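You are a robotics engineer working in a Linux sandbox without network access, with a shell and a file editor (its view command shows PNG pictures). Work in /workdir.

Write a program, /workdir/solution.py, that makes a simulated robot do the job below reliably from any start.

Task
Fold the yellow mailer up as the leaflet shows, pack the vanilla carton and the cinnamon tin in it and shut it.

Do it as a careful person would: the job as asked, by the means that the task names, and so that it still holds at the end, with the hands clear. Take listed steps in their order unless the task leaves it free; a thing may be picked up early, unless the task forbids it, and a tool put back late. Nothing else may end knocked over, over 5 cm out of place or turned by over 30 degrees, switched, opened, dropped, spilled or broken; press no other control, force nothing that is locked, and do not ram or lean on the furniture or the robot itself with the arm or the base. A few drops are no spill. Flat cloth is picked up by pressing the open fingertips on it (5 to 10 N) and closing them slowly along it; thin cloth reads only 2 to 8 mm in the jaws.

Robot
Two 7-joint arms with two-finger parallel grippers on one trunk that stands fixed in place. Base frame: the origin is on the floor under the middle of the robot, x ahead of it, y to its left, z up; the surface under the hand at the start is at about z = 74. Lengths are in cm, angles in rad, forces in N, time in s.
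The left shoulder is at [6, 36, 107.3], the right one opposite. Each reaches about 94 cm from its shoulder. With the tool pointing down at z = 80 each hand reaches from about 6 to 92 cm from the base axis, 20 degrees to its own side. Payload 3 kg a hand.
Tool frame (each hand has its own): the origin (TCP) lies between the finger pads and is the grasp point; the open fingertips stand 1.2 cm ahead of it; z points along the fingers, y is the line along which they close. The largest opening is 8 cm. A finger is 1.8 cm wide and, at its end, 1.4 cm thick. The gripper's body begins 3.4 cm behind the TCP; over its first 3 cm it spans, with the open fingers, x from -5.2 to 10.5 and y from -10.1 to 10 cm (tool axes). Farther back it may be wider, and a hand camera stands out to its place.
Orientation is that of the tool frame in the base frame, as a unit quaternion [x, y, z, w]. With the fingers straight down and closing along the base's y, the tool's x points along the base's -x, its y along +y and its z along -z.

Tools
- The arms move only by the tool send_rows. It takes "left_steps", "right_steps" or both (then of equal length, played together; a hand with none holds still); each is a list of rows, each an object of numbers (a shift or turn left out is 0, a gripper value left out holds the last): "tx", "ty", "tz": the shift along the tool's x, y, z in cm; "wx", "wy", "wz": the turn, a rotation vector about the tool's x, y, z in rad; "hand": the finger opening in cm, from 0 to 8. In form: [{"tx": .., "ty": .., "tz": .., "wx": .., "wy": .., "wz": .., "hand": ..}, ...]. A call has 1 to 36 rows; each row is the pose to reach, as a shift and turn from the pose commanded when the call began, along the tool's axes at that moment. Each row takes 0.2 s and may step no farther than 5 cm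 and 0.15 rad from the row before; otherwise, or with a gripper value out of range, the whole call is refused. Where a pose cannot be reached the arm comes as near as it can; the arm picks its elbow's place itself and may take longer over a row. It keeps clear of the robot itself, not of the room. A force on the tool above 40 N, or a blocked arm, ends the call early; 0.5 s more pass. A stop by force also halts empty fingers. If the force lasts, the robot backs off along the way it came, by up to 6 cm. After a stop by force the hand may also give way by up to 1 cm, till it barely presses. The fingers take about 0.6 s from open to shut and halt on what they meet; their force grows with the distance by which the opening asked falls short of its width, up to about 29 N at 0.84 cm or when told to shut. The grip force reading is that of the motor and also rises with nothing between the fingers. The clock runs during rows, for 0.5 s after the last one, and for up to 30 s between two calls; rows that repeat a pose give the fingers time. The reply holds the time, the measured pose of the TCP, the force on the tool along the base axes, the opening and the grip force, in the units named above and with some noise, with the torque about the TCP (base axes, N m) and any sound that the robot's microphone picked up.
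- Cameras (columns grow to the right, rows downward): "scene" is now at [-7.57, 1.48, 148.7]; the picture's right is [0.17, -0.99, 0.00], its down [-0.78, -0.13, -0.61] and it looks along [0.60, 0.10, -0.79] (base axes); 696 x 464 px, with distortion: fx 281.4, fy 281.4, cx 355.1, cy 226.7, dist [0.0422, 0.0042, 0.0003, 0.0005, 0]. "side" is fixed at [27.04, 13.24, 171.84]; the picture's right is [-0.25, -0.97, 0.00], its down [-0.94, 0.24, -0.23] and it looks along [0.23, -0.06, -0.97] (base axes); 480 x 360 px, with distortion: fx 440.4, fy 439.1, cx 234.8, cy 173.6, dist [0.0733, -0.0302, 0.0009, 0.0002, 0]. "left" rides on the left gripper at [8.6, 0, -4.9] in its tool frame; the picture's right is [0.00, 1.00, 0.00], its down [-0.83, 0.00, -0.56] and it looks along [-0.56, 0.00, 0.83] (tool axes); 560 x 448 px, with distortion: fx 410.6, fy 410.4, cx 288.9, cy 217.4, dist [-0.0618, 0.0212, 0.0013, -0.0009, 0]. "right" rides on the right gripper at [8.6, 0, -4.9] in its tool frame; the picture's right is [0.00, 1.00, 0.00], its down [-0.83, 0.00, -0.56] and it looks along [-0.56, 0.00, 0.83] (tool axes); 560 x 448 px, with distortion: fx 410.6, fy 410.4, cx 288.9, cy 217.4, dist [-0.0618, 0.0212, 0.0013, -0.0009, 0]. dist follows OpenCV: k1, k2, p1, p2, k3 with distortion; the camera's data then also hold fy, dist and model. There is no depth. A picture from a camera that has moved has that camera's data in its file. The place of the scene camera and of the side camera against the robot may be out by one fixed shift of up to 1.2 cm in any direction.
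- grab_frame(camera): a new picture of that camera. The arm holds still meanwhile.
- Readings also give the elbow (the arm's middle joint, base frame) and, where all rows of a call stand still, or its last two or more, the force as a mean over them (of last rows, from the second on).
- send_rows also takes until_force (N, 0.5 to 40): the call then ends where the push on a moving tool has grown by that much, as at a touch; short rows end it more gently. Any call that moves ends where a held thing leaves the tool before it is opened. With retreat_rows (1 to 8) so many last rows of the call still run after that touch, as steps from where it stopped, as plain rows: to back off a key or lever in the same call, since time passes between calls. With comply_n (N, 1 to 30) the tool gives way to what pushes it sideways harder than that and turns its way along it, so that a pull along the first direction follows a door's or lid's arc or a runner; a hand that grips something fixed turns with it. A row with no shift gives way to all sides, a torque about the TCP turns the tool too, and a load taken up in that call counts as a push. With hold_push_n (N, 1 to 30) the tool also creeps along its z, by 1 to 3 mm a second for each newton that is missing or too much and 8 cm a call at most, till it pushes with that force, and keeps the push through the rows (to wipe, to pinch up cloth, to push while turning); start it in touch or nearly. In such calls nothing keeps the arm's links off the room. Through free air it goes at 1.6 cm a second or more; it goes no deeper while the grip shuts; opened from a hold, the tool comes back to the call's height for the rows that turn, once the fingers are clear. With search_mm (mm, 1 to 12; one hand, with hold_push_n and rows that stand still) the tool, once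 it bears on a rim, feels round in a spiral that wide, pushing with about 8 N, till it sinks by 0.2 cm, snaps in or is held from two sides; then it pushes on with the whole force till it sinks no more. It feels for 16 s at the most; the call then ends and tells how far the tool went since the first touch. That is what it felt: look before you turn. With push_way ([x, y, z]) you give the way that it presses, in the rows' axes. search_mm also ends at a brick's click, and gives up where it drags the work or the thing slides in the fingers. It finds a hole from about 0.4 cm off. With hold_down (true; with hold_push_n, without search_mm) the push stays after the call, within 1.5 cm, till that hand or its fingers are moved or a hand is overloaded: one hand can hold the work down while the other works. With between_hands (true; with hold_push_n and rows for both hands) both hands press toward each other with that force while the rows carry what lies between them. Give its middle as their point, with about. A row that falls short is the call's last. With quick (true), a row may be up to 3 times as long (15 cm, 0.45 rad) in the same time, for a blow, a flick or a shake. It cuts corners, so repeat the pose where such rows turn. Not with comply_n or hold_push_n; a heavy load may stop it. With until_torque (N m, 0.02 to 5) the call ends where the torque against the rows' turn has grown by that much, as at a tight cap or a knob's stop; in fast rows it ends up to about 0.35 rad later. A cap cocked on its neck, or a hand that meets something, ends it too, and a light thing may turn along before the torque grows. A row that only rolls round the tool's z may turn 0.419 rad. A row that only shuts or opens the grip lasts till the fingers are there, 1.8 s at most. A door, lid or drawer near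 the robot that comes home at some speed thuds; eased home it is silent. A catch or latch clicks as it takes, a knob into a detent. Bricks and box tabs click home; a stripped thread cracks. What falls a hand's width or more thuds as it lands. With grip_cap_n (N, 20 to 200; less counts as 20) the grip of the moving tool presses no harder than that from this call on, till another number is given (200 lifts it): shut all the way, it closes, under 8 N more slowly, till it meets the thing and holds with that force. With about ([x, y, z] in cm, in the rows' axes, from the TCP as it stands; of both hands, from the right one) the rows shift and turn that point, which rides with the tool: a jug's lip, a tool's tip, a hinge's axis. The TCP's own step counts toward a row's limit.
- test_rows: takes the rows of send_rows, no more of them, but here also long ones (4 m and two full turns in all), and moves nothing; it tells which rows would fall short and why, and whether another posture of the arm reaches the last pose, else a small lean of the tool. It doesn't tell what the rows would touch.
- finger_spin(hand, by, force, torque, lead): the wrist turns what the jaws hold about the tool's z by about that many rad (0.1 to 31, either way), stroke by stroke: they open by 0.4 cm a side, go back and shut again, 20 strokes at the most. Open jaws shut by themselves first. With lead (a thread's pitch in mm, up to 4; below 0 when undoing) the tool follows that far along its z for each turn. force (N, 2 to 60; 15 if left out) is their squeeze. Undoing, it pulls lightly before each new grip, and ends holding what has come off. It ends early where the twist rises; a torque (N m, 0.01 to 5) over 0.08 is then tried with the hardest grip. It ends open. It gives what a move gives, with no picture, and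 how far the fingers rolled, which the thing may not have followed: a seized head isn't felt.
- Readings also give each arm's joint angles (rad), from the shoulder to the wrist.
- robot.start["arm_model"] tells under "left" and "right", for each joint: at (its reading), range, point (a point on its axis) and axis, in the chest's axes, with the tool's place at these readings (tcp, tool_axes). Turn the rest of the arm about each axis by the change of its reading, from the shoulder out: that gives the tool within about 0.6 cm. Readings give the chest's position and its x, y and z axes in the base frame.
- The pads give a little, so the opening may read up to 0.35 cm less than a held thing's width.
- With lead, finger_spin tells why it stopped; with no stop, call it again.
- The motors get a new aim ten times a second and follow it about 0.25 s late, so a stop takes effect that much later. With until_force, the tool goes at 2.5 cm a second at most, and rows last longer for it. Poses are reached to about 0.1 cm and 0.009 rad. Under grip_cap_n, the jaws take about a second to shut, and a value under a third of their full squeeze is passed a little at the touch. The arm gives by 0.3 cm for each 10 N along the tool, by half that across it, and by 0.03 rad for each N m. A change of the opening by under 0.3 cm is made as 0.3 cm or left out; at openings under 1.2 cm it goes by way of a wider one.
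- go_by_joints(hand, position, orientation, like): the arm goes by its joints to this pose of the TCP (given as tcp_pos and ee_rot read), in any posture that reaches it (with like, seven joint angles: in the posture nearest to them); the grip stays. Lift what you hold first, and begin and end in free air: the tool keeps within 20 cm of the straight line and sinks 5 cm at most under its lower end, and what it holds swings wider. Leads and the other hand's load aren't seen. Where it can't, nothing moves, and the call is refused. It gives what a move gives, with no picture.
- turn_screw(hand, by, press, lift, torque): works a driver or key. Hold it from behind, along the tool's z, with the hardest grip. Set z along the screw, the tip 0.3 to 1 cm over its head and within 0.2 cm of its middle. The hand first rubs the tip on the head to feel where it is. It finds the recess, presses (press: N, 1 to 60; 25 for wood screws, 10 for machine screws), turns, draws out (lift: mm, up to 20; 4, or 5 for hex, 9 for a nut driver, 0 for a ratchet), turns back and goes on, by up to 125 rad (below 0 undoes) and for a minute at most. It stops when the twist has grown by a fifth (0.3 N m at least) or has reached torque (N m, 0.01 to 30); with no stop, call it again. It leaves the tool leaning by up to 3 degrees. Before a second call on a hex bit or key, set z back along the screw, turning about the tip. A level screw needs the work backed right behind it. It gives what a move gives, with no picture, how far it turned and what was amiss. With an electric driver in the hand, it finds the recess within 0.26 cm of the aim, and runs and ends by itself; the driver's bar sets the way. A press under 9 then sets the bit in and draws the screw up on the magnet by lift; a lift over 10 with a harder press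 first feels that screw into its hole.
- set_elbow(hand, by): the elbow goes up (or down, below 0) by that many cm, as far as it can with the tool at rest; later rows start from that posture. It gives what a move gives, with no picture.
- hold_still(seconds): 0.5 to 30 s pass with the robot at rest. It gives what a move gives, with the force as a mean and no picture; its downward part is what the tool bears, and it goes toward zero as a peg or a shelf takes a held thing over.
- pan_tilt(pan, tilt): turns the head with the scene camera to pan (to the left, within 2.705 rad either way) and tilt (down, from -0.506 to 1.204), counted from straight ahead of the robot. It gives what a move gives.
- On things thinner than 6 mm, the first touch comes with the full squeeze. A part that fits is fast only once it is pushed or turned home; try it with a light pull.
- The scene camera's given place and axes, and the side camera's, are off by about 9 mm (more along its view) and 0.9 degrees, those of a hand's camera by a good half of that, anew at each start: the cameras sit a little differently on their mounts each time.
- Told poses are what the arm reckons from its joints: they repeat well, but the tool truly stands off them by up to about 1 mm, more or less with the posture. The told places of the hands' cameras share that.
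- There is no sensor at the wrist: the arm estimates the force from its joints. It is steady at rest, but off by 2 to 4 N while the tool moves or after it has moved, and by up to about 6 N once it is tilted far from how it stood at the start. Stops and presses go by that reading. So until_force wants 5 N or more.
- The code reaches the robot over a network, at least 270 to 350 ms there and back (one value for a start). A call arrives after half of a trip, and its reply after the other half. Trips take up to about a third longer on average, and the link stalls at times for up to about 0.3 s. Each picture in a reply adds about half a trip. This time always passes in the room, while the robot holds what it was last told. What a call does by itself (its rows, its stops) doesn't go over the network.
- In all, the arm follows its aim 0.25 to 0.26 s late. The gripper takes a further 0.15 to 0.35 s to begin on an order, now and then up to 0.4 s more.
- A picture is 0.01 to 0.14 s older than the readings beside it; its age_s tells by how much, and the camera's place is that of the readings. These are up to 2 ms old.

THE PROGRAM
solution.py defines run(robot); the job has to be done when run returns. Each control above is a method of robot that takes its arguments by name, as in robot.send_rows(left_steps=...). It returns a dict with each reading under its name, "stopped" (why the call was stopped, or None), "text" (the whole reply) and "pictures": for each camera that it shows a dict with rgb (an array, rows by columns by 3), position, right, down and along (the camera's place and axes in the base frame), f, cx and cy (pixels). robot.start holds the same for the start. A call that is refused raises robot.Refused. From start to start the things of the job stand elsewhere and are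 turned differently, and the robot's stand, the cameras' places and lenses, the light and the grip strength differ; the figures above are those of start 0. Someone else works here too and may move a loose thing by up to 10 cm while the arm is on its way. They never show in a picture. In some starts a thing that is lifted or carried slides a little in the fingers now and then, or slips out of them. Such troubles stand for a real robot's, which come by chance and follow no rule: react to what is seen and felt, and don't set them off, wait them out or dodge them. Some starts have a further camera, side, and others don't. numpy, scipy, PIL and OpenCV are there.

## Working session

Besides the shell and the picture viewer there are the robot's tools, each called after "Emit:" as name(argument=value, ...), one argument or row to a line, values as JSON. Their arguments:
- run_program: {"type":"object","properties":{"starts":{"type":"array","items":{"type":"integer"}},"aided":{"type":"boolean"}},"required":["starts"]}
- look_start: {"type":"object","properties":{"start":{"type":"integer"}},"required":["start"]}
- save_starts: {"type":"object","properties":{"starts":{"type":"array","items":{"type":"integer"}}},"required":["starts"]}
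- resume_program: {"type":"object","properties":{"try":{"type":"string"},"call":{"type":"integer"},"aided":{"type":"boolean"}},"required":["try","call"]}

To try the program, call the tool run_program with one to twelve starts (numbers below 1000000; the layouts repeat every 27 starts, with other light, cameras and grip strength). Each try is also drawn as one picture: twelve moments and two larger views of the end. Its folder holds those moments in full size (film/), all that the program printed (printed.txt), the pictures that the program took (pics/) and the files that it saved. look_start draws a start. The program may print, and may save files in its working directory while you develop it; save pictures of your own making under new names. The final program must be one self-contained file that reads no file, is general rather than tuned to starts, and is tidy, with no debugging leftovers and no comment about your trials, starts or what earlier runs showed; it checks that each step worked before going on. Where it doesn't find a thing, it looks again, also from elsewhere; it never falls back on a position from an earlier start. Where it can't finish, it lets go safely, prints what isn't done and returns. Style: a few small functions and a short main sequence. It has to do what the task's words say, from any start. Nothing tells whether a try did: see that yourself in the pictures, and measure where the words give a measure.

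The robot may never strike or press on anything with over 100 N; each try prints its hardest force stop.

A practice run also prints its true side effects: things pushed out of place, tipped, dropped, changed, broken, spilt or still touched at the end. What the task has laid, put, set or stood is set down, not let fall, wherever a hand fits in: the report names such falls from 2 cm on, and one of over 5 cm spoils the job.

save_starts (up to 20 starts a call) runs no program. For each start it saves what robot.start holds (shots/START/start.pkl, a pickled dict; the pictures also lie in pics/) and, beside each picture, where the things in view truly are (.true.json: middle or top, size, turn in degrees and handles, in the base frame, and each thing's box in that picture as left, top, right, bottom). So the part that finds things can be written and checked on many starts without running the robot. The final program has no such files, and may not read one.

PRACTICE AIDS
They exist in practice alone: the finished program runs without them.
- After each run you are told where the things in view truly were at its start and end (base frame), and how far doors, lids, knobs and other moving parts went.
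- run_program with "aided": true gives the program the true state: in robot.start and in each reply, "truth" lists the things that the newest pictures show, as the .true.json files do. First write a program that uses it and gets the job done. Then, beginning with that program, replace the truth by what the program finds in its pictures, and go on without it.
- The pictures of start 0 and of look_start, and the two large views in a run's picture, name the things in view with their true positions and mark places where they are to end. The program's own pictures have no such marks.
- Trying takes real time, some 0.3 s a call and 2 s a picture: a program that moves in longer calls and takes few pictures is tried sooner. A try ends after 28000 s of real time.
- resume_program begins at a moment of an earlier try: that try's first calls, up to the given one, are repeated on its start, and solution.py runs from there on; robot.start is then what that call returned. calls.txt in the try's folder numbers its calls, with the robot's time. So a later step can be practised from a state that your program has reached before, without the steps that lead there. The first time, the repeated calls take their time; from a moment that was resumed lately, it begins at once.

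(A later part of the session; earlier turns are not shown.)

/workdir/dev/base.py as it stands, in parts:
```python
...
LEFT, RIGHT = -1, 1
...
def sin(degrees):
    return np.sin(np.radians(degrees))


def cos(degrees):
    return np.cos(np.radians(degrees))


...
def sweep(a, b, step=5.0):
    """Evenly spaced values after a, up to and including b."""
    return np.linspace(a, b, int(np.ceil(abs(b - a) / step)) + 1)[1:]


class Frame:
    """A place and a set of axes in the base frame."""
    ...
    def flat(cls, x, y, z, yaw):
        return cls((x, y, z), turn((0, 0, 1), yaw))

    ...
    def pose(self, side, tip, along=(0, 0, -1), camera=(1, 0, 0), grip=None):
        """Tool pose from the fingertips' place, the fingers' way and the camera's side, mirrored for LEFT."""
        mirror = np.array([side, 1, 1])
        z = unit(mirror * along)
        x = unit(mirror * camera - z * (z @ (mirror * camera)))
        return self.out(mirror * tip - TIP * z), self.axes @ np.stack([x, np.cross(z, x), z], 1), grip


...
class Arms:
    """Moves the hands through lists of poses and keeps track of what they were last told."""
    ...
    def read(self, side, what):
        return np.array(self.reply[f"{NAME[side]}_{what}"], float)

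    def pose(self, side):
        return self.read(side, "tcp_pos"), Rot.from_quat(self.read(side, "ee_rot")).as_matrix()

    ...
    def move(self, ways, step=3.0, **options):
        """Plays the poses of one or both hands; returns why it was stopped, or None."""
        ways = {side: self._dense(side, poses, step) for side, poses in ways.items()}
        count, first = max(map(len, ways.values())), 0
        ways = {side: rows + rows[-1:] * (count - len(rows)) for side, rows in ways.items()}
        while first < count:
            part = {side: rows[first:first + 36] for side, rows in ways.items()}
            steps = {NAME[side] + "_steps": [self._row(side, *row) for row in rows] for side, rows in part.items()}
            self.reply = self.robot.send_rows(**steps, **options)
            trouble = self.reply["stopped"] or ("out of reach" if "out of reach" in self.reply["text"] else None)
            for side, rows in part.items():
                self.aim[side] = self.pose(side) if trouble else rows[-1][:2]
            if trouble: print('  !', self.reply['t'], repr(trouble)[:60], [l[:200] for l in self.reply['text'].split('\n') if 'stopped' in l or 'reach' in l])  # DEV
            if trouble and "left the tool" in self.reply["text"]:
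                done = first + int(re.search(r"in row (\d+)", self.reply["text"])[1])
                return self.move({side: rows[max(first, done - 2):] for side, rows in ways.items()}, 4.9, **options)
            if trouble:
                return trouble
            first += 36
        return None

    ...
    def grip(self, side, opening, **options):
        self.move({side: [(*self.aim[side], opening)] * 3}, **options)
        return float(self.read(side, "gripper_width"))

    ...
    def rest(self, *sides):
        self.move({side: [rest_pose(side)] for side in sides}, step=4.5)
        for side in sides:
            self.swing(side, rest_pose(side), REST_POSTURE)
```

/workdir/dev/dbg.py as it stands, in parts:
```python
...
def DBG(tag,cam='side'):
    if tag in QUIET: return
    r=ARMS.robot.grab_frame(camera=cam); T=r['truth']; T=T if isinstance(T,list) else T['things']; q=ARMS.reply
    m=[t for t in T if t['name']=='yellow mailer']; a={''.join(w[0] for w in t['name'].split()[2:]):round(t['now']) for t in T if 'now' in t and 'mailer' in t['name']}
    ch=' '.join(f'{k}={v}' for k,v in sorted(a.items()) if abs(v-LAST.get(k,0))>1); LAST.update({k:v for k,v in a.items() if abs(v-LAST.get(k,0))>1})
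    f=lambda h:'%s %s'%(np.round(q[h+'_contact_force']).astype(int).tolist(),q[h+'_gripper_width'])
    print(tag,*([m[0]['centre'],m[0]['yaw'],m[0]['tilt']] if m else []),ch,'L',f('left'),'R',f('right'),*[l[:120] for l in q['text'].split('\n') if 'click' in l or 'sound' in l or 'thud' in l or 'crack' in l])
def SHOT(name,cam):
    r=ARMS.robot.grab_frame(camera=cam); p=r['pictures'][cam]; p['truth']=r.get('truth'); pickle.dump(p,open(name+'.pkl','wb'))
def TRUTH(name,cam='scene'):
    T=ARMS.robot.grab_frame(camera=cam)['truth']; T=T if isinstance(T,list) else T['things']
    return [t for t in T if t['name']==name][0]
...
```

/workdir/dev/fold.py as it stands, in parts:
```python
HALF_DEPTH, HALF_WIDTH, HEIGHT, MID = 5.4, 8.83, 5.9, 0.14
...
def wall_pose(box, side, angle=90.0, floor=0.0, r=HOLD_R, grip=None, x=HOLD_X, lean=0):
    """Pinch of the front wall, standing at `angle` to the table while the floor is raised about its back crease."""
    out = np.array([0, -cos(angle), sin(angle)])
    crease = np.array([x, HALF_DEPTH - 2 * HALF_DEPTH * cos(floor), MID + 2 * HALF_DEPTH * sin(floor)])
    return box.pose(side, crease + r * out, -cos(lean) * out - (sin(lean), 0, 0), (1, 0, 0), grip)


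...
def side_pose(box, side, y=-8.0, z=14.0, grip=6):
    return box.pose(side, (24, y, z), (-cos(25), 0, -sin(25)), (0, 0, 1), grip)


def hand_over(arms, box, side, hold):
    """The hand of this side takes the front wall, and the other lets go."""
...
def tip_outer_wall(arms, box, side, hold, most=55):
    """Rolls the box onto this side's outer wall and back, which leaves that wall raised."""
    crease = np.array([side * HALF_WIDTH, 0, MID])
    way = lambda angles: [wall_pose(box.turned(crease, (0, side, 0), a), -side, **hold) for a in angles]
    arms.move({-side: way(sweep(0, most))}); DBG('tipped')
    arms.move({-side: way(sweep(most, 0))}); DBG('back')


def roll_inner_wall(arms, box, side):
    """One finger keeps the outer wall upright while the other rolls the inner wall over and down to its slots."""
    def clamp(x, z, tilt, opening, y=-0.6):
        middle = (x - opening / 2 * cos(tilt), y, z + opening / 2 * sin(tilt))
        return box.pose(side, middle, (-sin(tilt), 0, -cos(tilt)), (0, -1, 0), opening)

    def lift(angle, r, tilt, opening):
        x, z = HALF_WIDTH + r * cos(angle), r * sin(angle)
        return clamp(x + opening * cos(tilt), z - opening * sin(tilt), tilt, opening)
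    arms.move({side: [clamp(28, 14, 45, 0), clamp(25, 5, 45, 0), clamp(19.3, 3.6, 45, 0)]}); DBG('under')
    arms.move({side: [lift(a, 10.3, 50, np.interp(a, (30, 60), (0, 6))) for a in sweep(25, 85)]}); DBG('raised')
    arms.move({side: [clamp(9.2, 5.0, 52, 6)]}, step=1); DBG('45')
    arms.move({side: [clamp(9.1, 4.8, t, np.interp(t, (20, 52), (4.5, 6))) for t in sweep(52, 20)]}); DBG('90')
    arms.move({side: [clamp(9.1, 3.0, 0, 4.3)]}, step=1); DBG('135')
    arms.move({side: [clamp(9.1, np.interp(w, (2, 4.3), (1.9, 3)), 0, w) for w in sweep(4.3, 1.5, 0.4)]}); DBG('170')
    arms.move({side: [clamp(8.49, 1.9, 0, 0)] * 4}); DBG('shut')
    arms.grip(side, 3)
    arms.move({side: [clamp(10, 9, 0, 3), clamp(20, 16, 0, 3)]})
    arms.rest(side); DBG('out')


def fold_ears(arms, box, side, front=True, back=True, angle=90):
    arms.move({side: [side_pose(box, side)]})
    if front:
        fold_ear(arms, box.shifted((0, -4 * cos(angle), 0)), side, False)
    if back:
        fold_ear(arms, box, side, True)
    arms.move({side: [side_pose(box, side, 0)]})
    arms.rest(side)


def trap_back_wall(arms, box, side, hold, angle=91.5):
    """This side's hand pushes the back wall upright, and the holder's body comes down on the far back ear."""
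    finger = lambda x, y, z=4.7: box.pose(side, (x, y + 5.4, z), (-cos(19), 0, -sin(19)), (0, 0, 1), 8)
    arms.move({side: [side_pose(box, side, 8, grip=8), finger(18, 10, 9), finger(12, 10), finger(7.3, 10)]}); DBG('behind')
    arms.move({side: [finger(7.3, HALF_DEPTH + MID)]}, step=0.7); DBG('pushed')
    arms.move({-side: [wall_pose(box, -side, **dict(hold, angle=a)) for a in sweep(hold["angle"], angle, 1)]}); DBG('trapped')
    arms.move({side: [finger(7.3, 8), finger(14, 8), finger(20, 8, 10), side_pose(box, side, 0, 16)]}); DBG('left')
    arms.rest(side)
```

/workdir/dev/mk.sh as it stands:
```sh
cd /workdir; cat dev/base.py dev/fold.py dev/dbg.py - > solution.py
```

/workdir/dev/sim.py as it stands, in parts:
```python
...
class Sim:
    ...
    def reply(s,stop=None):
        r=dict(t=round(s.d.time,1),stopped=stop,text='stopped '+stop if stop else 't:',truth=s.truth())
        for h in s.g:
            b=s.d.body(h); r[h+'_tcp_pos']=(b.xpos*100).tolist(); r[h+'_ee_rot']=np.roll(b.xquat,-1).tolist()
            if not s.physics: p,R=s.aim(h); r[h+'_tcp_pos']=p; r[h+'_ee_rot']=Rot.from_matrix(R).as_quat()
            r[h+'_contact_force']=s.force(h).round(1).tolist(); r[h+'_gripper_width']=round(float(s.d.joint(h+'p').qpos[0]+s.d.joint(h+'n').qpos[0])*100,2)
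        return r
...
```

Emit:
resume_program(
  try="025_start22",
  call=61,
  aided=true,
)

```text
start 22: the program ran to its end; ended at 205 s after 32 calls; force stops 0; side effects: gift mailer front is still touched; gift mailer right front ear is still touched; picture: runs/026_start22/film.png
truly, at the start (base frame, cm): yellow mailer middle [51.7, -6.1, 74.1], turned -86.0 degrees; vanilla carton middle [58.1, 21.1, 74.8], turned 19.0 degrees; yellow mailer inside top [52.1, -6.1, 74.3], turned -86.0 degrees; cinnamon tin middle [72.9, -24.5, 74.8], turned -99.0 degrees; yellow mailer left inner wall middle [50.4, 12.2, 74.1], turned to 0.0 degrees (shut 90.0, open 0.0); yellow mailer left wall top middle [50.7, 9.0, 74.1], turned to 0.0 degrees (shut 90.0, open 0.0); yellow mailer right inner wall middle [52.9, -24.4, 74.1], turned to 0.0 degrees (shut 90.0, open 0.0); yellow mailer left back ear middle [59.1, 5.3, 74.1], turned to 0.0 degrees (shut 90.0, open 0.0); yellow mailer right wall top middle [52.7, -21.1, 74.1], turned to 0.0 degrees (shut 90.0, open 0.0); yellow mailer left outer wall middle [50.9, 5.7, 74.1], turned to -0.0 degrees (shut 90.0, open 0.0); yellow mailer right back ear middle [60.6, -16.4, 74.1], turned to 0.0 degrees (shut 90.0, open 0.0); yellow mailer right outer wall middle [52.4, -17.9, 74.1], turned to -0.0 degrees (shut 90.0, open 0.0); yellow mailer left lid wing middle [67.6, 4.9, 74.1], turned to 0.0 degrees (shut 90.0, open 0.0); yellow mailer right lid wing middle [68.9, -14.8, 74.1], turned to 0.0 degrees (shut 90.0, open 0.0); yellow mailer left front ear middle [42.7, 4.2, 74.1], turned to -0.0 degrees (shut 90.0, open 0.0); yellow mailer right front ear middle [44.2, -17.5, 74.1], turned to -0.0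 degrees (shut 90.0, open 0.0)
truly, at the end (base frame, cm): yellow mailer middle [52.0, -1.3, 74.6], turned -89.0 degrees; vanilla carton middle [74.0, 24.0, 74.8], turned 0.0 degrees; yellow mailer inside top [52.4, -1.3, 74.7], turned -89.0 degrees; cinnamon tin middle [72.9, -24.5, 74.8], turned -99.0 degrees; yellow mailer right front ear middle [46.8, -12.4, 76.9], turned to -0.7 degrees (shut 90.0, open 0.0); yellow mailer right outer wall middle [52.1, -13.1, 74.1], turned to 2.7 degrees (shut 90.0, open 0.0); yellow mailer right wall top middle [52.2, -16.4, 74.2], turned to 1.3 degrees (shut 90.0, open 0.0); yellow mailer front wall middle [46.6, -1.5, 77.5], turned to 91.2 degrees (shut 90.0, open 0.0); yellow mailer right back ear middle [56.1, -10.1, 77.6], turned to 84.7 degrees (shut 90.0, open 0.0); yellow mailer right inner wall middle [52.2, -19.6, 74.3], turned to 1.0 degrees (shut 90.0, open 0.0); yellow mailer back wall middle [58.3, -1.4, 77.4], turned to 72.2 degrees (shut 90.0, open 0.0); yellow mailer right lid wing middle [60.9, -11.6, 84.8], turned to 1.4 degrees (shut 90.0, open 0.0); yellow mailer lid middle [60.8, -1.7, 85.2], turned to -0.1 degrees (shut 90.0, open 0.0); yellow mailer left front ear middle [46.5, 9.3, 77.9], turned to 1.0 degrees (shut 90.0, open 0.0); yellow mailer left back ear middle [55.9, 7.7, 78.4], turned to 74.3 degrees (shut 90.0, open 0.0); yellow mailer left outer wall middle [51.8, 10.5, 75.1], turned to 0.1 degrees (shut 90.0, open 0.0)
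truly, parts that move: yellow mailer left inner wall turns from 90 (shut) to 0 (open) degrees: 0 at the start, 0 to 1.2 on the way, 1.2 at the end; yellow mailer left wall top turns from 90 (shut) to 0 (open) degrees: 0 at the start, -0.1 to 12.3 on the way, 12.3 at the end; yellow mailer right inner wall turns from 90 (shut) to 0 (open) degrees: 0 at the start, 0 to 1 on the way, 1 at the end; yellow mailer left back ear turns from 90 (shut) to 0 (open) degrees: 0 at the start, 0 to 141.4 on the way, 74.3 at the end; yellow mailer right wall top turns from 90 (shut) to 0 (open) degrees: 0 at the start, 0 to 3.3 on the way, 1.3 at the end; yellow mailer left outer wall turns from 90 (shut) to 0 (open) degrees: -0 at the start, -0 to 2.8 on the way, 0.1 at the end; yellow mailer right back ear turns from 90 (shut) to 0 (open) degrees: 0 at the start, 0 to 160.3 on the way, 84.7 at the end; yellow mailer right outer wall turns from 90 (shut) to 0 (open) degrees: -0 at the start, -5.2 to 2.7 on the way, 2.7 at the end
ear2 [53.7, -4.3, 74.3] -103.0 1 bw=67 fw=85 lfe=2 rbe=85 rfe=14 L [3, 30, 0] 5.94 R [-8, -30, 7] 0.42
ear3 [52.2, -2.0, 74.2] -91.0 0 lfe=0 rfe=2 L [-4, -3, -2] 5.96 R [0, -2, 1] 0.28
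ear2 [52.2, -2.7, 74.3] -91.0 1 bw=64 fw=87 lbe=141 lfe=25 llw=5 L [-6, 16, 16] 0.0 R [-3, -18, 5] 0.28
ear3 [52.0, -1.9, 74.2] -90.0 0 fw=84 lbe=75 lfe=0 llw=1 rfe=0 L [-3, -3, -2] 0.0 R [0, -2, 2] 0.28
tipped [52.4, 4.2, 82.6] -92.0 36 bw=68 low=3 rfe=3 L [0, 0, 0] 6.02 R [0, -5, 12] 0.31
back [52.0, -1.3, 74.6] -89.0 3 bw=66 low=0 rfe=0 row=3 L [1, 0, 0] 6.02 R [-2, 1, 14] 0.28
behind [52.0, -1.3, 74.6] -89.0 3  L [-2, -2, -1] 8.01 R [-1, 3, 13] 0.28
pushed [52.0, -1.3, 74.5] -89.0 3 bw=92 L [-1, -1, 0] 7.98 R [-2, 0, 13] 0.28
trapped [52.0, -1.3, 74.6] -89.0 3 fw=91 lwt=12 L [-2, -2, -2] 7.98 R [-2, -1, 11] 0.28
left [52.0, -1.3, 74.6] -89.0 3 bw=72 L [-3, -3, -2] 5.99 R [-1, 0, 10] 0.28
held [52.0, -1.3, 74.6] -89.0 3  L [0, 0, -1] 5.99 R [-2, 0, 12] 0.28
```

```bash
cd /workdir
sh dev/mk.sh <<'E'
def run(robot):
    global ARMS,QUIET
    ARMS=arms=Arms(robot); pl=Frame.flat(52,-2,74,-90); QUIET=('ear0','ear1','both')
    tip_outer_wall(arms,pl,RIGHT,{})
    hold=dict(lean=20)
    hand_over(arms,pl,RIGHT,hold)
    arms.move({RIGHT:[wall_pose(pl,RIGHT,a,lean=20) for a in sweep(90,60)]})
    fold_ears(arms,pl,LEFT,front=False)
    arms.move({RIGHT:[wall_pose(pl,RIGHT,a,lean=20) for a in sweep(60,85)]})
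    hold=dict(angle=85,x=7.4,r=1.4,lean=8)
    hand_over(arms,pl,LEFT,hold)
    trap_back_wall(arms,pl,RIGHT,hold); DBG('held'); SHOT('a','scene')
E
```

```text
(no output)
```

Emit:
resume_program(
  try="021_start22",
  call=58,
  aided=true,
)

```text
start 22: the program ran to its end; ended at 222 s after 42 calls; force stops 0; side effects: gift mailer front is still touched; gift mailer left back ear is still touched; picture: runs/027_start22/film.png
truly, at the start (base frame, cm): yellow mailer middle [51.7, -6.1, 74.1], turned -86.0 degrees; vanilla carton middle [58.1, 21.1, 74.8], turned 19.0 degrees; yellow mailer inside top [52.1, -6.1, 74.3], turned -86.0 degrees; cinnamon tin middle [72.9, -24.5, 74.8], turned -99.0 degrees; yellow mailer left inner wall middle [50.4, 12.2, 74.1], turned to 0.0 degrees (shut 90.0, open 0.0); yellow mailer left wall top middle [50.7, 9.0, 74.1], turned to 0.0 degrees (shut 90.0, open 0.0); yellow mailer right inner wall middle [52.9, -24.4, 74.1], turned to 0.0 degrees (shut 90.0, open 0.0); yellow mailer left back ear middle [59.1, 5.3, 74.1], turned to 0.0 degrees (shut 90.0, open 0.0); yellow mailer right wall top middle [52.7, -21.1, 74.1], turned to 0.0 degrees (shut 90.0, open 0.0); yellow mailer left outer wall middle [50.9, 5.7, 74.1], turned to -0.0 degrees (shut 90.0, open 0.0); yellow mailer right back ear middle [60.6, -16.4, 74.1], turned to 0.0 degrees (shut 90.0, open 0.0); yellow mailer right outer wall middle [52.4, -17.9, 74.1], turned to -0.0 degrees (shut 90.0, open 0.0); yellow mailer left lid wing middle [67.6, 4.9, 74.1], turned to 0.0 degrees (shut 90.0, open 0.0); yellow mailer right lid wing middle [68.9, -14.8, 74.1], turned to 0.0 degrees (shut 90.0, open 0.0); yellow mailer left front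 ear middle [42.7, 4.2, 74.1], turned to -0.0 degrees (shut 90.0, open 0.0); yellow mailer right front ear middle [44.2, -17.5, 74.1], turned to -0.0 degrees (shut 90.0, open 0.0)
truly, at the end (base frame, cm): yellow mailer middle [52.0, -2.0, 74.2], turned -90.0 degrees; vanilla carton middle [74.0, 24.0, 74.8], turned 0.0 degrees; yellow mailer inside top [52.5, -2.0, 74.4], turned -90.0 degrees; cinnamon tin middle [72.9, -24.5, 74.8], turned -99.0 degrees; yellow mailer left front ear middle [46.6, 8.9, 77.1], turned to 0.0 degrees (shut 90.0, open 0.0); yellow mailer left outer wall middle [52.0, 9.8, 74.2], turned to 0.3 degrees (shut 90.0, open 0.0); yellow mailer front wall middle [46.7, -2.0, 77.2], turned to 90.3 degrees (shut 90.0, open 0.0); yellow mailer left back ear middle [55.4, 6.7, 77.2], turned to 85.3 degrees (shut 90.0, open 0.0); yellow mailer left wall top middle [52.0, 13.1, 74.2], turned to -0.0 degrees (shut 90.0, open 0.0); yellow mailer left inner wall middle [52.0, 16.3, 74.2], turned to -0.0 degrees (shut 90.0, open 0.0); yellow mailer back wall middle [57.8, -1.9, 77.1], turned to 83.5 degrees (shut 90.0, open 0.0); yellow mailer left lid wing middle [58.8, 7.9, 85.3], turned to 0.8 degrees (shut 90.0, open 0.0); yellow mailer right front ear middle [49.1, -10.6, 77.1], turned to 86.5 degrees (shut 90.0, open 0.0); yellow mailer lid middle [58.8, -1.9, 85.2], turned to -0.4 degrees (shut 90.0, open 0.0); yellow mailer right back ear middle [55.5, -10.7, 77.3], turned to 84.6 degrees (shut 90.0, open 0.0); yellow mailer right outer wall middle [52.1, -13.6, 75.3], turned to 21.3 degrees (shut 90.0, open 0.0)
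truly, parts that move: yellow mailer left inner wall turns from 90 (shut) to 0 (open) degrees: 0 at the start, 0 to 0 on the way, -0 at the end; yellow mailer left wall top turns from 90 (shut) to 0 (open) degrees: 0 at the start, -0.1 to 0 on the way, -0 at the end; yellow mailer right inner wall turns from 90 (shut) to 0 (open) degrees: 0 at the start, 0 to 0.8 on the way, 0.6 at the end; yellow mailer left back ear turns from 90 (shut) to 0 (open) degrees: 0 at the start, 0 to 159.9 on the way, 85.3 at the end; yellow mailer right wall top turns from 90 (shut) to 0 (open) degrees: 0 at the start, 0 to 1.1 on the way, 0.5 at the end; yellow mailer left outer wall turns from 90 (shut) to 0 (open) degrees: -0 at the start, -1.1 to 0.7 on the way, 0.3 at the end; yellow mailer right back ear turns from 90 (shut) to 0 (open) degrees: 0 at the start, 0 to 160.9 on the way, 84.6 at the end; yellow mailer right outer wall turns from 90 (shut) to 0 (open) degrees: -0 at the start, -3.4 to 54.3 on the way, 21.3 at the end
tipped [52.1, -5.8, 81.4] -90.0 54 bw=66 fw=88 rbe=85 rfe=86 row=54 L [-2, 0, 1] 0.25 R [0, -1, 1] 6.05
back [52.0, -1.9, 74.3] -90.0 1 fw=90 row=24 L [0, 0, 1] 0.25 R [1, 1, 0] 6.05
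handed [52.0, -1.9, 74.3] -90.0 1 fw=88 L [1, 1, 1] 2.97 R [0, 0, 1] 0.28
ear2 [52.3, -2.1, 74.6] -92.0 1 bw=63 fw=60 lbe=160 L [-5, -3, -3] 0.0 R [1, 1, 2] 0.31
ear3 [52.0, -2.0, 74.2] -90.0 1 lbe=85 L [-4, -4, 0] 0.0 R [-1, 2, 2] 0.28
handed [52.0, -2.0, 74.2] -90.0 0 bw=67 fw=84 L [0, -1, 2] 0.28 R [1, -1, 0] 3.0
behind [52.0, -2.0, 74.2] -90.0 0  L [0, -2, 1] 0.28 R [0, 2, 1] 8.01
pushed [51.9, -2.0, 74.2] -90.0 0 bw=90 L [-1, -1, 0] 0.28 R [1, 3, 1] 7.98
trapped [52.0, -2.0, 74.2] -90.0 0 fw=91 L [0, 0, 0] 0.28 R [1, 3, 0] 7.98
left [52.0, -2.0, 74.2] -90.0 1 bw=84 L [0, 0, 2] 0.28 R [-1, 3, -1] 5.99
held [52.1, -2.0, 74.2] -90.0 1 row=21 L [1, -1, 3] 0.28 R [-1, 0, -1] 5.99
```

```bash
cd /workdir; tail -16 runs/027_start22/calls.txt | tr '\n' ';'
sh dev/mk.sh <<'E'
def run(robot):
    global ARMS,QUIET
    ARMS=arms=Arms(robot); pl=Frame.flat(52,-2,74,-90); QUIET=('behind','pushed')
    hold=dict(angle=85,x=7.4,r=1.4,lean=8)
    trap_back_wall(arms,pl,RIGHT,hold,93); print(TRUTH('yellow mailer back wall','side'))
    roll_inner_wall(arms,pl,RIGHT)
E
```

```text
85 194.6 s send_rows;86 197.9 s send_rows;87 199.1 s go_by_joints;88 199.4 s grab_frame;89 205.0 s send_rows;90 205.3 s grab_frame;91 207.8 s send_rows;92 208.2 s grab_frame;93 210.7 s send_rows;94 211.0 s grab_frame;95 214.9 s send_rows;96 215.2 s grab_frame;97 219.0 s send_rows;98 220.1 s go_by_joints;99 220.5 s grab_frame;100 221.2 s grab_frame;
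```

Emit:
resume_program(
  try="027_start22",
  call=88,
  aided=true,
)

```text
start 22: the program ran to its end; ended at 251 s after 29 calls; force stops 1, the hardest at 40 N; side effects: gift mailer front is still touched; gift mailer left back ear is still touched; picture: runs/028_start22/film.png
truly, at the start (base frame, cm): yellow mailer middle [51.7, -6.1, 74.1], turned -86.0 degrees; vanilla carton middle [58.1, 21.1, 74.8], turned 19.0 degrees; yellow mailer inside top [52.1, -6.1, 74.3], turned -86.0 degrees; cinnamon tin middle [72.9, -24.5, 74.8], turned -99.0 degrees; yellow mailer left inner wall middle [50.4, 12.2, 74.1], turned to 0.0 degrees (shut 90.0, open 0.0); yellow mailer left wall top middle [50.7, 9.0, 74.1], turned to 0.0 degrees (shut 90.0, open 0.0); yellow mailer right inner wall middle [52.9, -24.4, 74.1], turned to 0.0 degrees (shut 90.0, open 0.0); yellow mailer left back ear middle [59.1, 5.3, 74.1], turned to 0.0 degrees (shut 90.0, open 0.0); yellow mailer right wall top middle [52.7, -21.1, 74.1], turned to 0.0 degrees (shut 90.0, open 0.0); yellow mailer left outer wall middle [50.9, 5.7, 74.1], turned to -0.0 degrees (shut 90.0, open 0.0); yellow mailer right back ear middle [60.6, -16.4, 74.1], turned to 0.0 degrees (shut 90.0, open 0.0); yellow mailer right outer wall middle [52.4, -17.9, 74.1], turned to -0.0 degrees (shut 90.0, open 0.0); yellow mailer left lid wing middle [67.6, 4.9, 74.1], turned to 0.0 degrees (shut 90.0, open 0.0); yellow mailer right lid wing middle [68.9, -14.8, 74.1], turned to 0.0 degrees (shut 90.0, open 0.0); yellow mailer left front ear middle [42.7, 4.2, 74.1], turned to -0.0 degrees (shut 90.0, open 0.0); yellow mailer right front ear middle [44.2, -17.5, 74.1], turned to -0.0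 degrees (shut 90.0, open 0.0)
truly, at the end (base frame, cm): yellow mailer middle [52.2, -1.8, 74.3], turned -90.0 degrees; vanilla carton middle [74.0, 24.0, 74.8], turned 0.0 degrees; yellow mailer inside top [52.6, -1.8, 74.4], turned -90.0 degrees; cinnamon tin middle [72.9, -24.5, 74.8], turned -99.0 degrees; yellow mailer left front ear middle [46.8, 9.0, 77.1], turned to 0.0 degrees (shut 90.0, open 0.0); yellow mailer left outer wall middle [52.2, 10.0, 74.2], turned to 0.5 degrees (shut 90.0, open 0.0); yellow mailer front wall middle [46.8, -1.8, 77.3], turned to 89.9 degrees (shut 90.0, open 0.0); yellow mailer left wall top middle [52.1, 13.3, 74.3], turned to -0.0 degrees (shut 90.0, open 0.0); yellow mailer left inner wall middle [52.1, 16.5, 74.3], turned to -0.0 degrees (shut 90.0, open 0.0); yellow mailer back wall middle [58.1, -1.8, 77.1], turned to 80.8 degrees (shut 90.0, open 0.0); yellow mailer left lid wing middle [59.5, 8.1, 85.2], turned to 0.8 degrees (shut 90.0, open 0.0); yellow mailer lid middle [59.6, -1.7, 85.1], turned to -0.2 degrees (shut 90.0, open 0.0); yellow mailer right inner wall middle [52.4, -11.9, 81.0], turned to 71.6 degrees (shut 90.0, open 0.0); yellow mailer right outer wall middle [52.3, -12.5, 76.6], turned to 51.5 degrees (shut 90.0, open 0.0); yellow mailer tuck flap middle [61.0, -1.7, 92.8], turned to 0.2 degrees (shut 90.0, open 0.0); shredding drum middle [57.5, -54.5, 79.5], turned -90.0 degrees
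truly, parts that move: yellow mailer left inner wall turns from 90 (shut) to 0 (open) degrees: 0 at the start, 0 to 0 on the way, -0 at the end; yellow mailer left wall top turns from 90 (shut) to 0 (open) degrees: 0 at the start, 0 to 0 on the way, -0 at the end; yellow mailer right inner wall turns from 90 (shut) to 0 (open) degrees: 0 at the start, 0 to 126.2 on the way, 71.6 at the end; yellow mailer left back ear turns from 90 (shut) to 0 (open) degrees: 0 at the start, 0 to 159.9 on the way, 84.9 at the end; yellow mailer right wall top turns from 90 (shut) to 0 (open) degrees: 0 at the start, 0 to 56.5 on the way, 27.3 at the end; yellow mailer left outer wall turns from 90 (shut) to 0 (open) degrees: -0 at the start, -1.1 to 0.7 on the way, 0.5 at the end; yellow mailer right back ear turns from 90 (shut) to 0 (open) degrees: 0 at the start, 0 to 90 on the way, 85.4 at the end; yellow mailer right outer wall turns from 90 (shut) to 0 (open) degrees: -0 at the start, -0.7 to 90.5 on the way, 51.5 at the end
trapped [52.0, -2.1, 74.2] -90.0 1 bw=91 fw=92 rbe=85 row=23 L [-4, 1, 3] 0.28 R [2, 3, 1] 7.95
left [52.1, -2.0, 74.3] -90.0 1 rfe=86 L [-1, 1, 4] 0.28 R [0, 4, -1] 5.99
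{'name': 'yellow mailer back wall', 'centre': [57.5, -2.0, 77.2], 'moves': 'turns', 'axis': [0.01, -1.0, 0.01], 'pivot': [57.5, -2.0, 74.2], 'now': 90.5, 'shut_open': [90.0, 0.0]}
  ! 223.3 'stopped in row 12 (right hand): the force on the tool passe ['stopped in row 12 (right hand): the force on the tool passed its limit at 40 N (the readings are from after the stop); the commanded pose is now the measured one']
under [52.2, -1.5, 74.2] -89.0 0 bw=88 riw=24 row=2 rwt=18 L [0, 4, 1] 0.28 R [0, -3, 2] 0.34
raised [52.1, -1.7, 74.2] -90.0 1 bw=86 rfe=88 riw=38 row=60 rwt=20 L [-1, 0, 1] 0.28 R [1, 0, 1] 5.94
45 [52.2, -1.7, 74.2] -90.0 1 rbe=89 riw=36 row=85 L [-1, 0, 2] 0.28 R [-2, 1, 3] 5.96
90 [52.2, -1.7, 74.2] -90.0 1 bw=84 fw=90 riw=77 row=88 rwt=23 L [0, -1, 2] 0.28 R [-1, 0, 2] 4.48
135 [52.2, -1.7, 74.2] -90.0 1 riw=117 L [1, -1, 2] 0.28 R [0, 0, 2] 4.2
  ! 237.7 'stopped in row 7 (right hand): the held thing left the tool ['stopped in row 7 (right hand): the held thing left the tool; the commanded pose is now the measured one']
170 [52.2, -1.9, 74.2] -90.0 0 rfe=90 riw=126 row=90 rwt=44 L [1, -4, -1] 0.28 R [-2, 6, 4] 1.57
shut [52.2, -1.9, 74.2] -90.0 0 riw=123 rwt=56 L [1, -3, 0] 0.28 R [-2, 4, 1] 0.9
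out [52.2, -1.8, 74.3] -90.0 1 bw=81 rbe=85 rfe=87 riw=72 row=52 L [-1, 1, 2] 0.28 R [0, 0, -1] 3.0
```

```bash
cd /workdir; python - <<'E'
s=open('dev/fold.py').read()
a=s.index('def roll_inner_wall('); b=s.index('def fold_ears(')
s=s[:a]+'''def raise_outer_wall(arms, box, side):
    """Closed fingers go under the tipped side wall and push it up, which leaves it standing at a slant."""
    def finger(r, angle):
        return box.pose(side, (HALF_WIDTH + r * cos(angle), -1, 0.5 + r * sin(angle)), (-cos(35), 0, -sin(35)), (0, 0, 1), 0)
    arms.move({side: [side_pose(box, side, -1, grip=0), finger(16, 12), finger(14.5, 4), finger(11, 5)]}, step=2); DBG('under')
    arms.move({side: [finger(np.interp(a, (5, 40), (11, 9.5)), a) for a in sweep(5, 105)]}); DBG('raised')
    arms.move({side: [finger(9.5, 70), finger(10, 40), finger(16, 25), side_pose(box, side, -1, 16, 0)]}); DBG('slant')


def roll_inner_wall(arms, box, side):
    """One finger keeps the outer wall upright while the other rolls the inner wall over and down to its slots."""
    def clamp(x, z, tilt, opening, y=-0.6):
        middle = (x - opening / 2 * cos(tilt), y, z + opening / 2 * sin(tilt))
        return box.pose(side, middle, (-sin(tilt), 0, -cos(tilt)), (0, -1, 0), opening)
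    arms.move({side: [clamp(28, 14, 50, 0), clamp(24, 6, 50, 0), clamp(19, 5.5, 50, 0)]}); DBG('behind')
    arms.move({side: [clamp(14.5, 5.0, 52, 6), clamp(9.2, 5.0, 52, 6)]}, step=1); DBG('45')
    arms.move({side: [clamp(9.1, 4.8, t, np.interp(t, (20, 52), (4.5, 6))) for t in sweep(52, 20)]}); DBG('90')
    arms.move({side: [clamp(9.1, 3.0, 0, 4.3)]}, step=1); DBG('135')
    arms.move({side: [clamp(9.1, np.interp(w, (2, 4.3), (2.0, 3)), 0, w) for w in sweep(4.3, 1.25, 0.4)]}); DBG('170')
    arms.move({side: [clamp(9.1, 1.45, 0, 1.25)] * 2}, step=0.15); DBG('pressed')
    arms.move({side: [clamp(8.49, 1.45, 0, 0)] * 4}); DBG('shut')
    arms.grip(side, 3)
    arms.move({side: [clamp(10, 9, 0, 3), clamp(20, 16, 0, 3)]})
    arms.rest(side); DBG('out')


'''+s[b:]
s=s.replace("""finger(20, 8, 10), side_pose(box, side, 0, 16)]}); DBG('left')
    arms.rest(side)
""","""finger(20, 8, 10), side_pose(box, side, 0, 16)]}); DBG('left')
""").replace("hold, angle=91.5)","hold, angle=94.5)")
open('dev/fold.py','w').write(s)
E
sh dev/mk.sh <<'E'
def run(robot):
    global ARMS,QUIET
    ARMS=arms=Arms(robot); pl=Frame.flat(52,-2,74,-90); QUIET=('pushed',)
    hold=dict(angle=85,x=7.4,r=1.4,lean=8)
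    trap_back_wall(arms,pl,RIGHT,hold)
    raise_outer_wall(arms,pl,RIGHT)
    roll_inner_wall(arms,pl,RIGHT)
E
```

```text
(no output)
```

Emit:
resume_program(
  try="027_start22",
  call=88,
  aided=true,
)

```text
start 22: the program ran to its end; ended at 261 s after 32 calls; force stops 0; side effects: gift mailer front is still touched; gift mailer left back ear is still touched; picture: runs/029_start22/film.png
truly, at the start (base frame, cm): yellow mailer middle [51.7, -6.1, 74.1], turned -86.0 degrees; vanilla carton middle [58.1, 21.1, 74.8], turned 19.0 degrees; yellow mailer inside top [52.1, -6.1, 74.3], turned -86.0 degrees; cinnamon tin middle [72.9, -24.5, 74.8], turned -99.0 degrees; yellow mailer left inner wall middle [50.4, 12.2, 74.1], turned to 0.0 degrees (shut 90.0, open 0.0); yellow mailer left wall top middle [50.7, 9.0, 74.1], turned to 0.0 degrees (shut 90.0, open 0.0); yellow mailer right inner wall middle [52.9, -24.4, 74.1], turned to 0.0 degrees (shut 90.0, open 0.0); yellow mailer left back ear middle [59.1, 5.3, 74.1], turned to 0.0 degrees (shut 90.0, open 0.0); yellow mailer right wall top middle [52.7, -21.1, 74.1], turned to 0.0 degrees (shut 90.0, open 0.0); yellow mailer left outer wall middle [50.9, 5.7, 74.1], turned to -0.0 degrees (shut 90.0, open 0.0); yellow mailer right back ear middle [60.6, -16.4, 74.1], turned to 0.0 degrees (shut 90.0, open 0.0); yellow mailer right outer wall middle [52.4, -17.9, 74.1], turned to -0.0 degrees (shut 90.0, open 0.0); yellow mailer left lid wing middle [67.6, 4.9, 74.1], turned to 0.0 degrees (shut 90.0, open 0.0); yellow mailer right lid wing middle [68.9, -14.8, 74.1], turned to 0.0 degrees (shut 90.0, open 0.0); yellow mailer left front ear middle [42.7, 4.2, 74.1], turned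 to -0.0 degrees (shut 90.0, open 0.0); yellow mailer right front ear middle [44.2, -17.5, 74.1], turned to -0.0 degrees (shut 90.0, open 0.0)
truly, at the end (base frame, cm): yellow mailer middle [52.4, -1.9, 74.3], turned -89.0 degrees; vanilla carton middle [74.0, 24.0, 74.8], turned 0.0 degrees; yellow mailer inside top [52.8, -1.9, 74.5], turned -89.0 degrees; cinnamon tin middle [72.9, -24.5, 74.8], turned -99.0 degrees; yellow mailer left front ear middle [46.9, 8.9, 77.3], turned to 0.0 degrees (shut 90.0, open 0.0); yellow mailer left outer wall middle [52.2, 9.9, 74.3], turned to 0.9 degrees (shut 90.0, open 0.0); yellow mailer front wall middle [47.1, -2.0, 77.4], turned to 90.9 degrees (shut 90.0, open 0.0); yellow mailer left wall top middle [52.2, 13.2, 74.4], turned to -0.0 degrees (shut 90.0, open 0.0); yellow mailer left inner wall middle [52.1, 16.4, 74.4], turned to -0.0 degrees (shut 90.0, open 0.0); yellow mailer back wall middle [57.8, -1.8, 77.1], turned to 90.1 degrees (shut 90.0, open 0.0); yellow mailer left lid wing middle [57.8, 8.0, 85.3], turned to 0.8 degrees (shut 90.0, open 0.0); yellow mailer lid middle [58.0, -1.8, 85.3], turned to 0.9 degrees (shut 90.0, open 0.0); yellow mailer right inner wall middle [52.6, -10.0, 77.6], turned to 108.7 degrees (shut 90.0, open 0.0); yellow mailer right outer wall middle [52.6, -10.8, 77.3], turned to 89.8 degrees (shut 90.0, open 0.0); yellow mailer right wall top middle [52.7, -10.4, 80.4], turned to 69.5 degrees (shut 90.0, open 0.0); yellow mailer tuck flap middle [58.1, -1.8, 93.1], turned to 0.2 degrees (shut 90.0, open 0.0)
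truly, parts that move: yellow mailer left inner wall turns from 90 (shut) to 0 (open) degrees: 0 at the start, 0 to 0 on the way, -0 at the end; yellow mailer left wall top turns from 90 (shut) to 0 (open) degrees: 0 at the start, 0 to 0 on the way, -0 at the end; yellow mailer right inner wall turns from 90 (shut) to 0 (open) degrees: 0 at the start, 0 to 109 on the way, 108.7 at the end; yellow mailer left back ear turns from 90 (shut) to 0 (open) degrees: 0 at the start, 0 to 85.1 on the way, 84.8 at the end; yellow mailer right wall top turns from 90 (shut) to 0 (open) degrees: 0 at the start, 0 to 97.9 on the way, 69.5 at the end; yellow mailer left outer wall turns from 90 (shut) to 0 (open) degrees: -0 at the start, -0 to 2 on the way, 0.9 at the end; yellow mailer right back ear turns from 90 (shut) to 0 (open) degrees: 0 at the start, 0 to 90 on the way, 89.5 at the end; yellow mailer right outer wall turns from 90 (shut) to 0 (open) degrees: -0 at the start, -0 to 90.4 on the way, 89.8 at the end
behind [52.0, -2.0, 74.2] -90.0 0 bw=67 fw=84 lbe=85 rbe=85 row=23 L [0, -1, 1] 0.28 R [-1, 3, 0] 8.01
trapped [52.0, -2.1, 74.3] -91.0 1 bw=91 fw=92 L [-4, 3, 7] 0.28 R [2, 3, 1] 7.95
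left [52.1, -2.1, 74.4] -90.0 2 rfe=86 L [0, 0, 6] 0.28 R [-1, 3, 0] 5.99
under [52.1, -2.1, 74.4] -90.0 2 row=21 L [0, 0, 7] 0.28 R [-2, 1, 0] 0.0
raised [52.7, -1.1, 74.5] -86.0 2 l=5 low=2 rbe=89 rfe=89 riw=13 rlw=7 row=85 rwt=13 L [-4, 18, 7] 0.31 R [3, -24, 12] 0.0
slant [52.6, -1.7, 74.4] -87.0 2 l=1 rbe=85 rfe=87 riw=1 rwt=1 L [-1, 3, 6] 0.31 R [-1, 4, -1] 0.0
behind [52.6, -1.8, 74.4] -87.0 2 row=43 L [-2, 2, 6] 0.31 R [-2, 1, 0] 0.0
45 [52.6, -1.8, 74.5] -88.0 2 rbe=90 rfe=90 riw=12 rlw=1 row=90 rwt=34 L [-1, 3, 6] 0.31 R [-1, -1, 0] 5.99
90 [52.5, -1.8, 74.3] -88.0 2 riw=10 row=88 rwt=84 L [0, 1, 6] 0.31 R [-1, -1, 2] 4.48
135 [52.5, -1.8, 74.3] -88.0 2 riw=39 rwt=98 L [0, 1, 5] 0.31 R [0, 0, 2] 4.2
170 [52.4, -2.0, 74.3] -89.0 1 riw=85 rwt=82 L [1, -4, 3] 0.28 R [-3, 8, 11] 1.85
pressed [52.4, -2.0, 74.2] -89.0 1 riw=90 row=90 rwt=78 L [2, -4, 0] 0.28 R [-7, 5, 22] 1.71
shut [52.5, -2.0, 74.2] -89.0 1 riw=92 L [2, -4, 0] 0.28 R [-7, 5, 22] 1.71
out [52.4, -1.9, 74.3] -89.0 2 riw=109 rwt=70 L [0, 2, 7] 0.28 R [0, 0, -1] 3.02
```

```bash
cd /workdir
python - <<'E'
s=open('dev/fold.py').read()
a=s.index('def raise_outer_wall('); b=s.index('def roll_inner_wall(')
s=s[:a]+'''def raise_outer_wall(arms, box, side):
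    """Closed fingers go under the tipped side wall and push it up, which leaves it standing at a slant."""
    def finger(r, angle, pitch=35):
        tip = (HALF_WIDTH + r * cos(angle), -1, 0.5 + r * sin(angle))
        return box.pose(side, tip, (-cos(pitch), 0, -sin(pitch)), (0, 0, 1), 0)
    way = [finger(np.interp(a, (5, 40, 65, 85), (11, 9.5, 8, 5)), a, np.interp(a, (65, 85), (35, 20))) for a in sweep(0, 85)]
    arms.move({side: [side_pose(box, side, -1, grip=0), finger(16, 12), finger(14.5, 4)]}, step=2)
    arms.move({side: way}); DBG('raised')
    arms.move({side: [finger(9, 35, 20), finger(16, 25), side_pose(box, side, -1, 16, 0)]}); DBG('slant')


'''+s[b:]
a=s.index("    arms.move({side: [clamp(9.1, 3.0, 0, 4.3)]}"); b=s.index("    arms.grip(side, 3)\n    arms.move({side: [clamp(10, 9")
s=s[:a]+'''    arms.move({side: [clamp(9.1, 2.6, 0, 4.3)]}, step=1); DBG('135')
    arms.move({side: [clamp(9.1, 2.7, 0, w) for w in sweep(4.3, 1.25, 0.3)]}); DBG('170')
    arms.move({side: [clamp(8.49, 2.7, 0, 0)] * 4}); DBG('shut')
    arms.move({side: [clamp(9.2, 2.7, 0, 1.4)] * 3})
    arms.move({side: [clamp(9.2, 1.0, 0, 1.4)] * 2}, step=0.2); DBG('pressed')
'''+s[b:]
open('dev/fold.py','w').write(s)
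s=open('dev/base.py').read()
s=s.replace('''            if trouble and "left the tool"''','''            [print('  ~', self.reply['t'], l[:150]) for l in self.reply['text'].split('\\n') if re.search('click|sound|thud|crack|heard', l)]  # DEV
            if trouble and "left the tool"''')
open('dev/base.py','w').write(s)
s=open('dev/dbg.py').read()
s=s.replace(""",*[l[:120] for l in q['text'].split('\\n') if 'click' in l or 'sound' in l or 'thud' in l or 'crack' in l])""",")")
open('dev/dbg.py','w').write(s)
E
grep -n "" runs/029_start22/calls.txt | sed -n 88,98p | tr '\n' ';'
sh dev/mk.sh <<'E'
def run(robot):
    global ARMS,QUIET
    ARMS=arms=Arms(robot); pl=Frame.flat(52,-2,74,-90); QUIET=('pushed','behind','ear0','ear1','both','trapped')
    hold=dict(angle=85,x=7.4,r=1.4,lean=8)
    trap_back_wall(arms,pl,RIGHT,hold)
    raise_outer_wall(arms,pl,RIGHT)
    roll_inner_wall(arms,pl,RIGHT)
    arms.move({LEFT:[wall_pose(pl,LEFT,**dict(hold,angle=90))]}); DBG('eased')
    hold=dict(lean=20,x=5)
    hand_over(arms,pl,RIGHT,hold)
    fold_ears(arms,pl,LEFT,back=False)
    tip_outer_wall(arms,pl,LEFT,hold)
    raise_outer_wall(arms,pl,LEFT)
    roll_inner_wall(arms,pl,LEFT)
E
```

```text
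88:88 199.4 s grab_frame;89:89 205.0 s send_rows;90:90 205.3 s grab_frame;91:91 207.8 s send_rows;92:92 210.7 s send_rows;93:93 211.0 s grab_frame;94:94 214.7 s send_rows;95:95 215.1 s grab_frame;96:96 218.5 s send_rows;97:97 218.9 s grab_frame;98:98 224.0 s send_rows;
```

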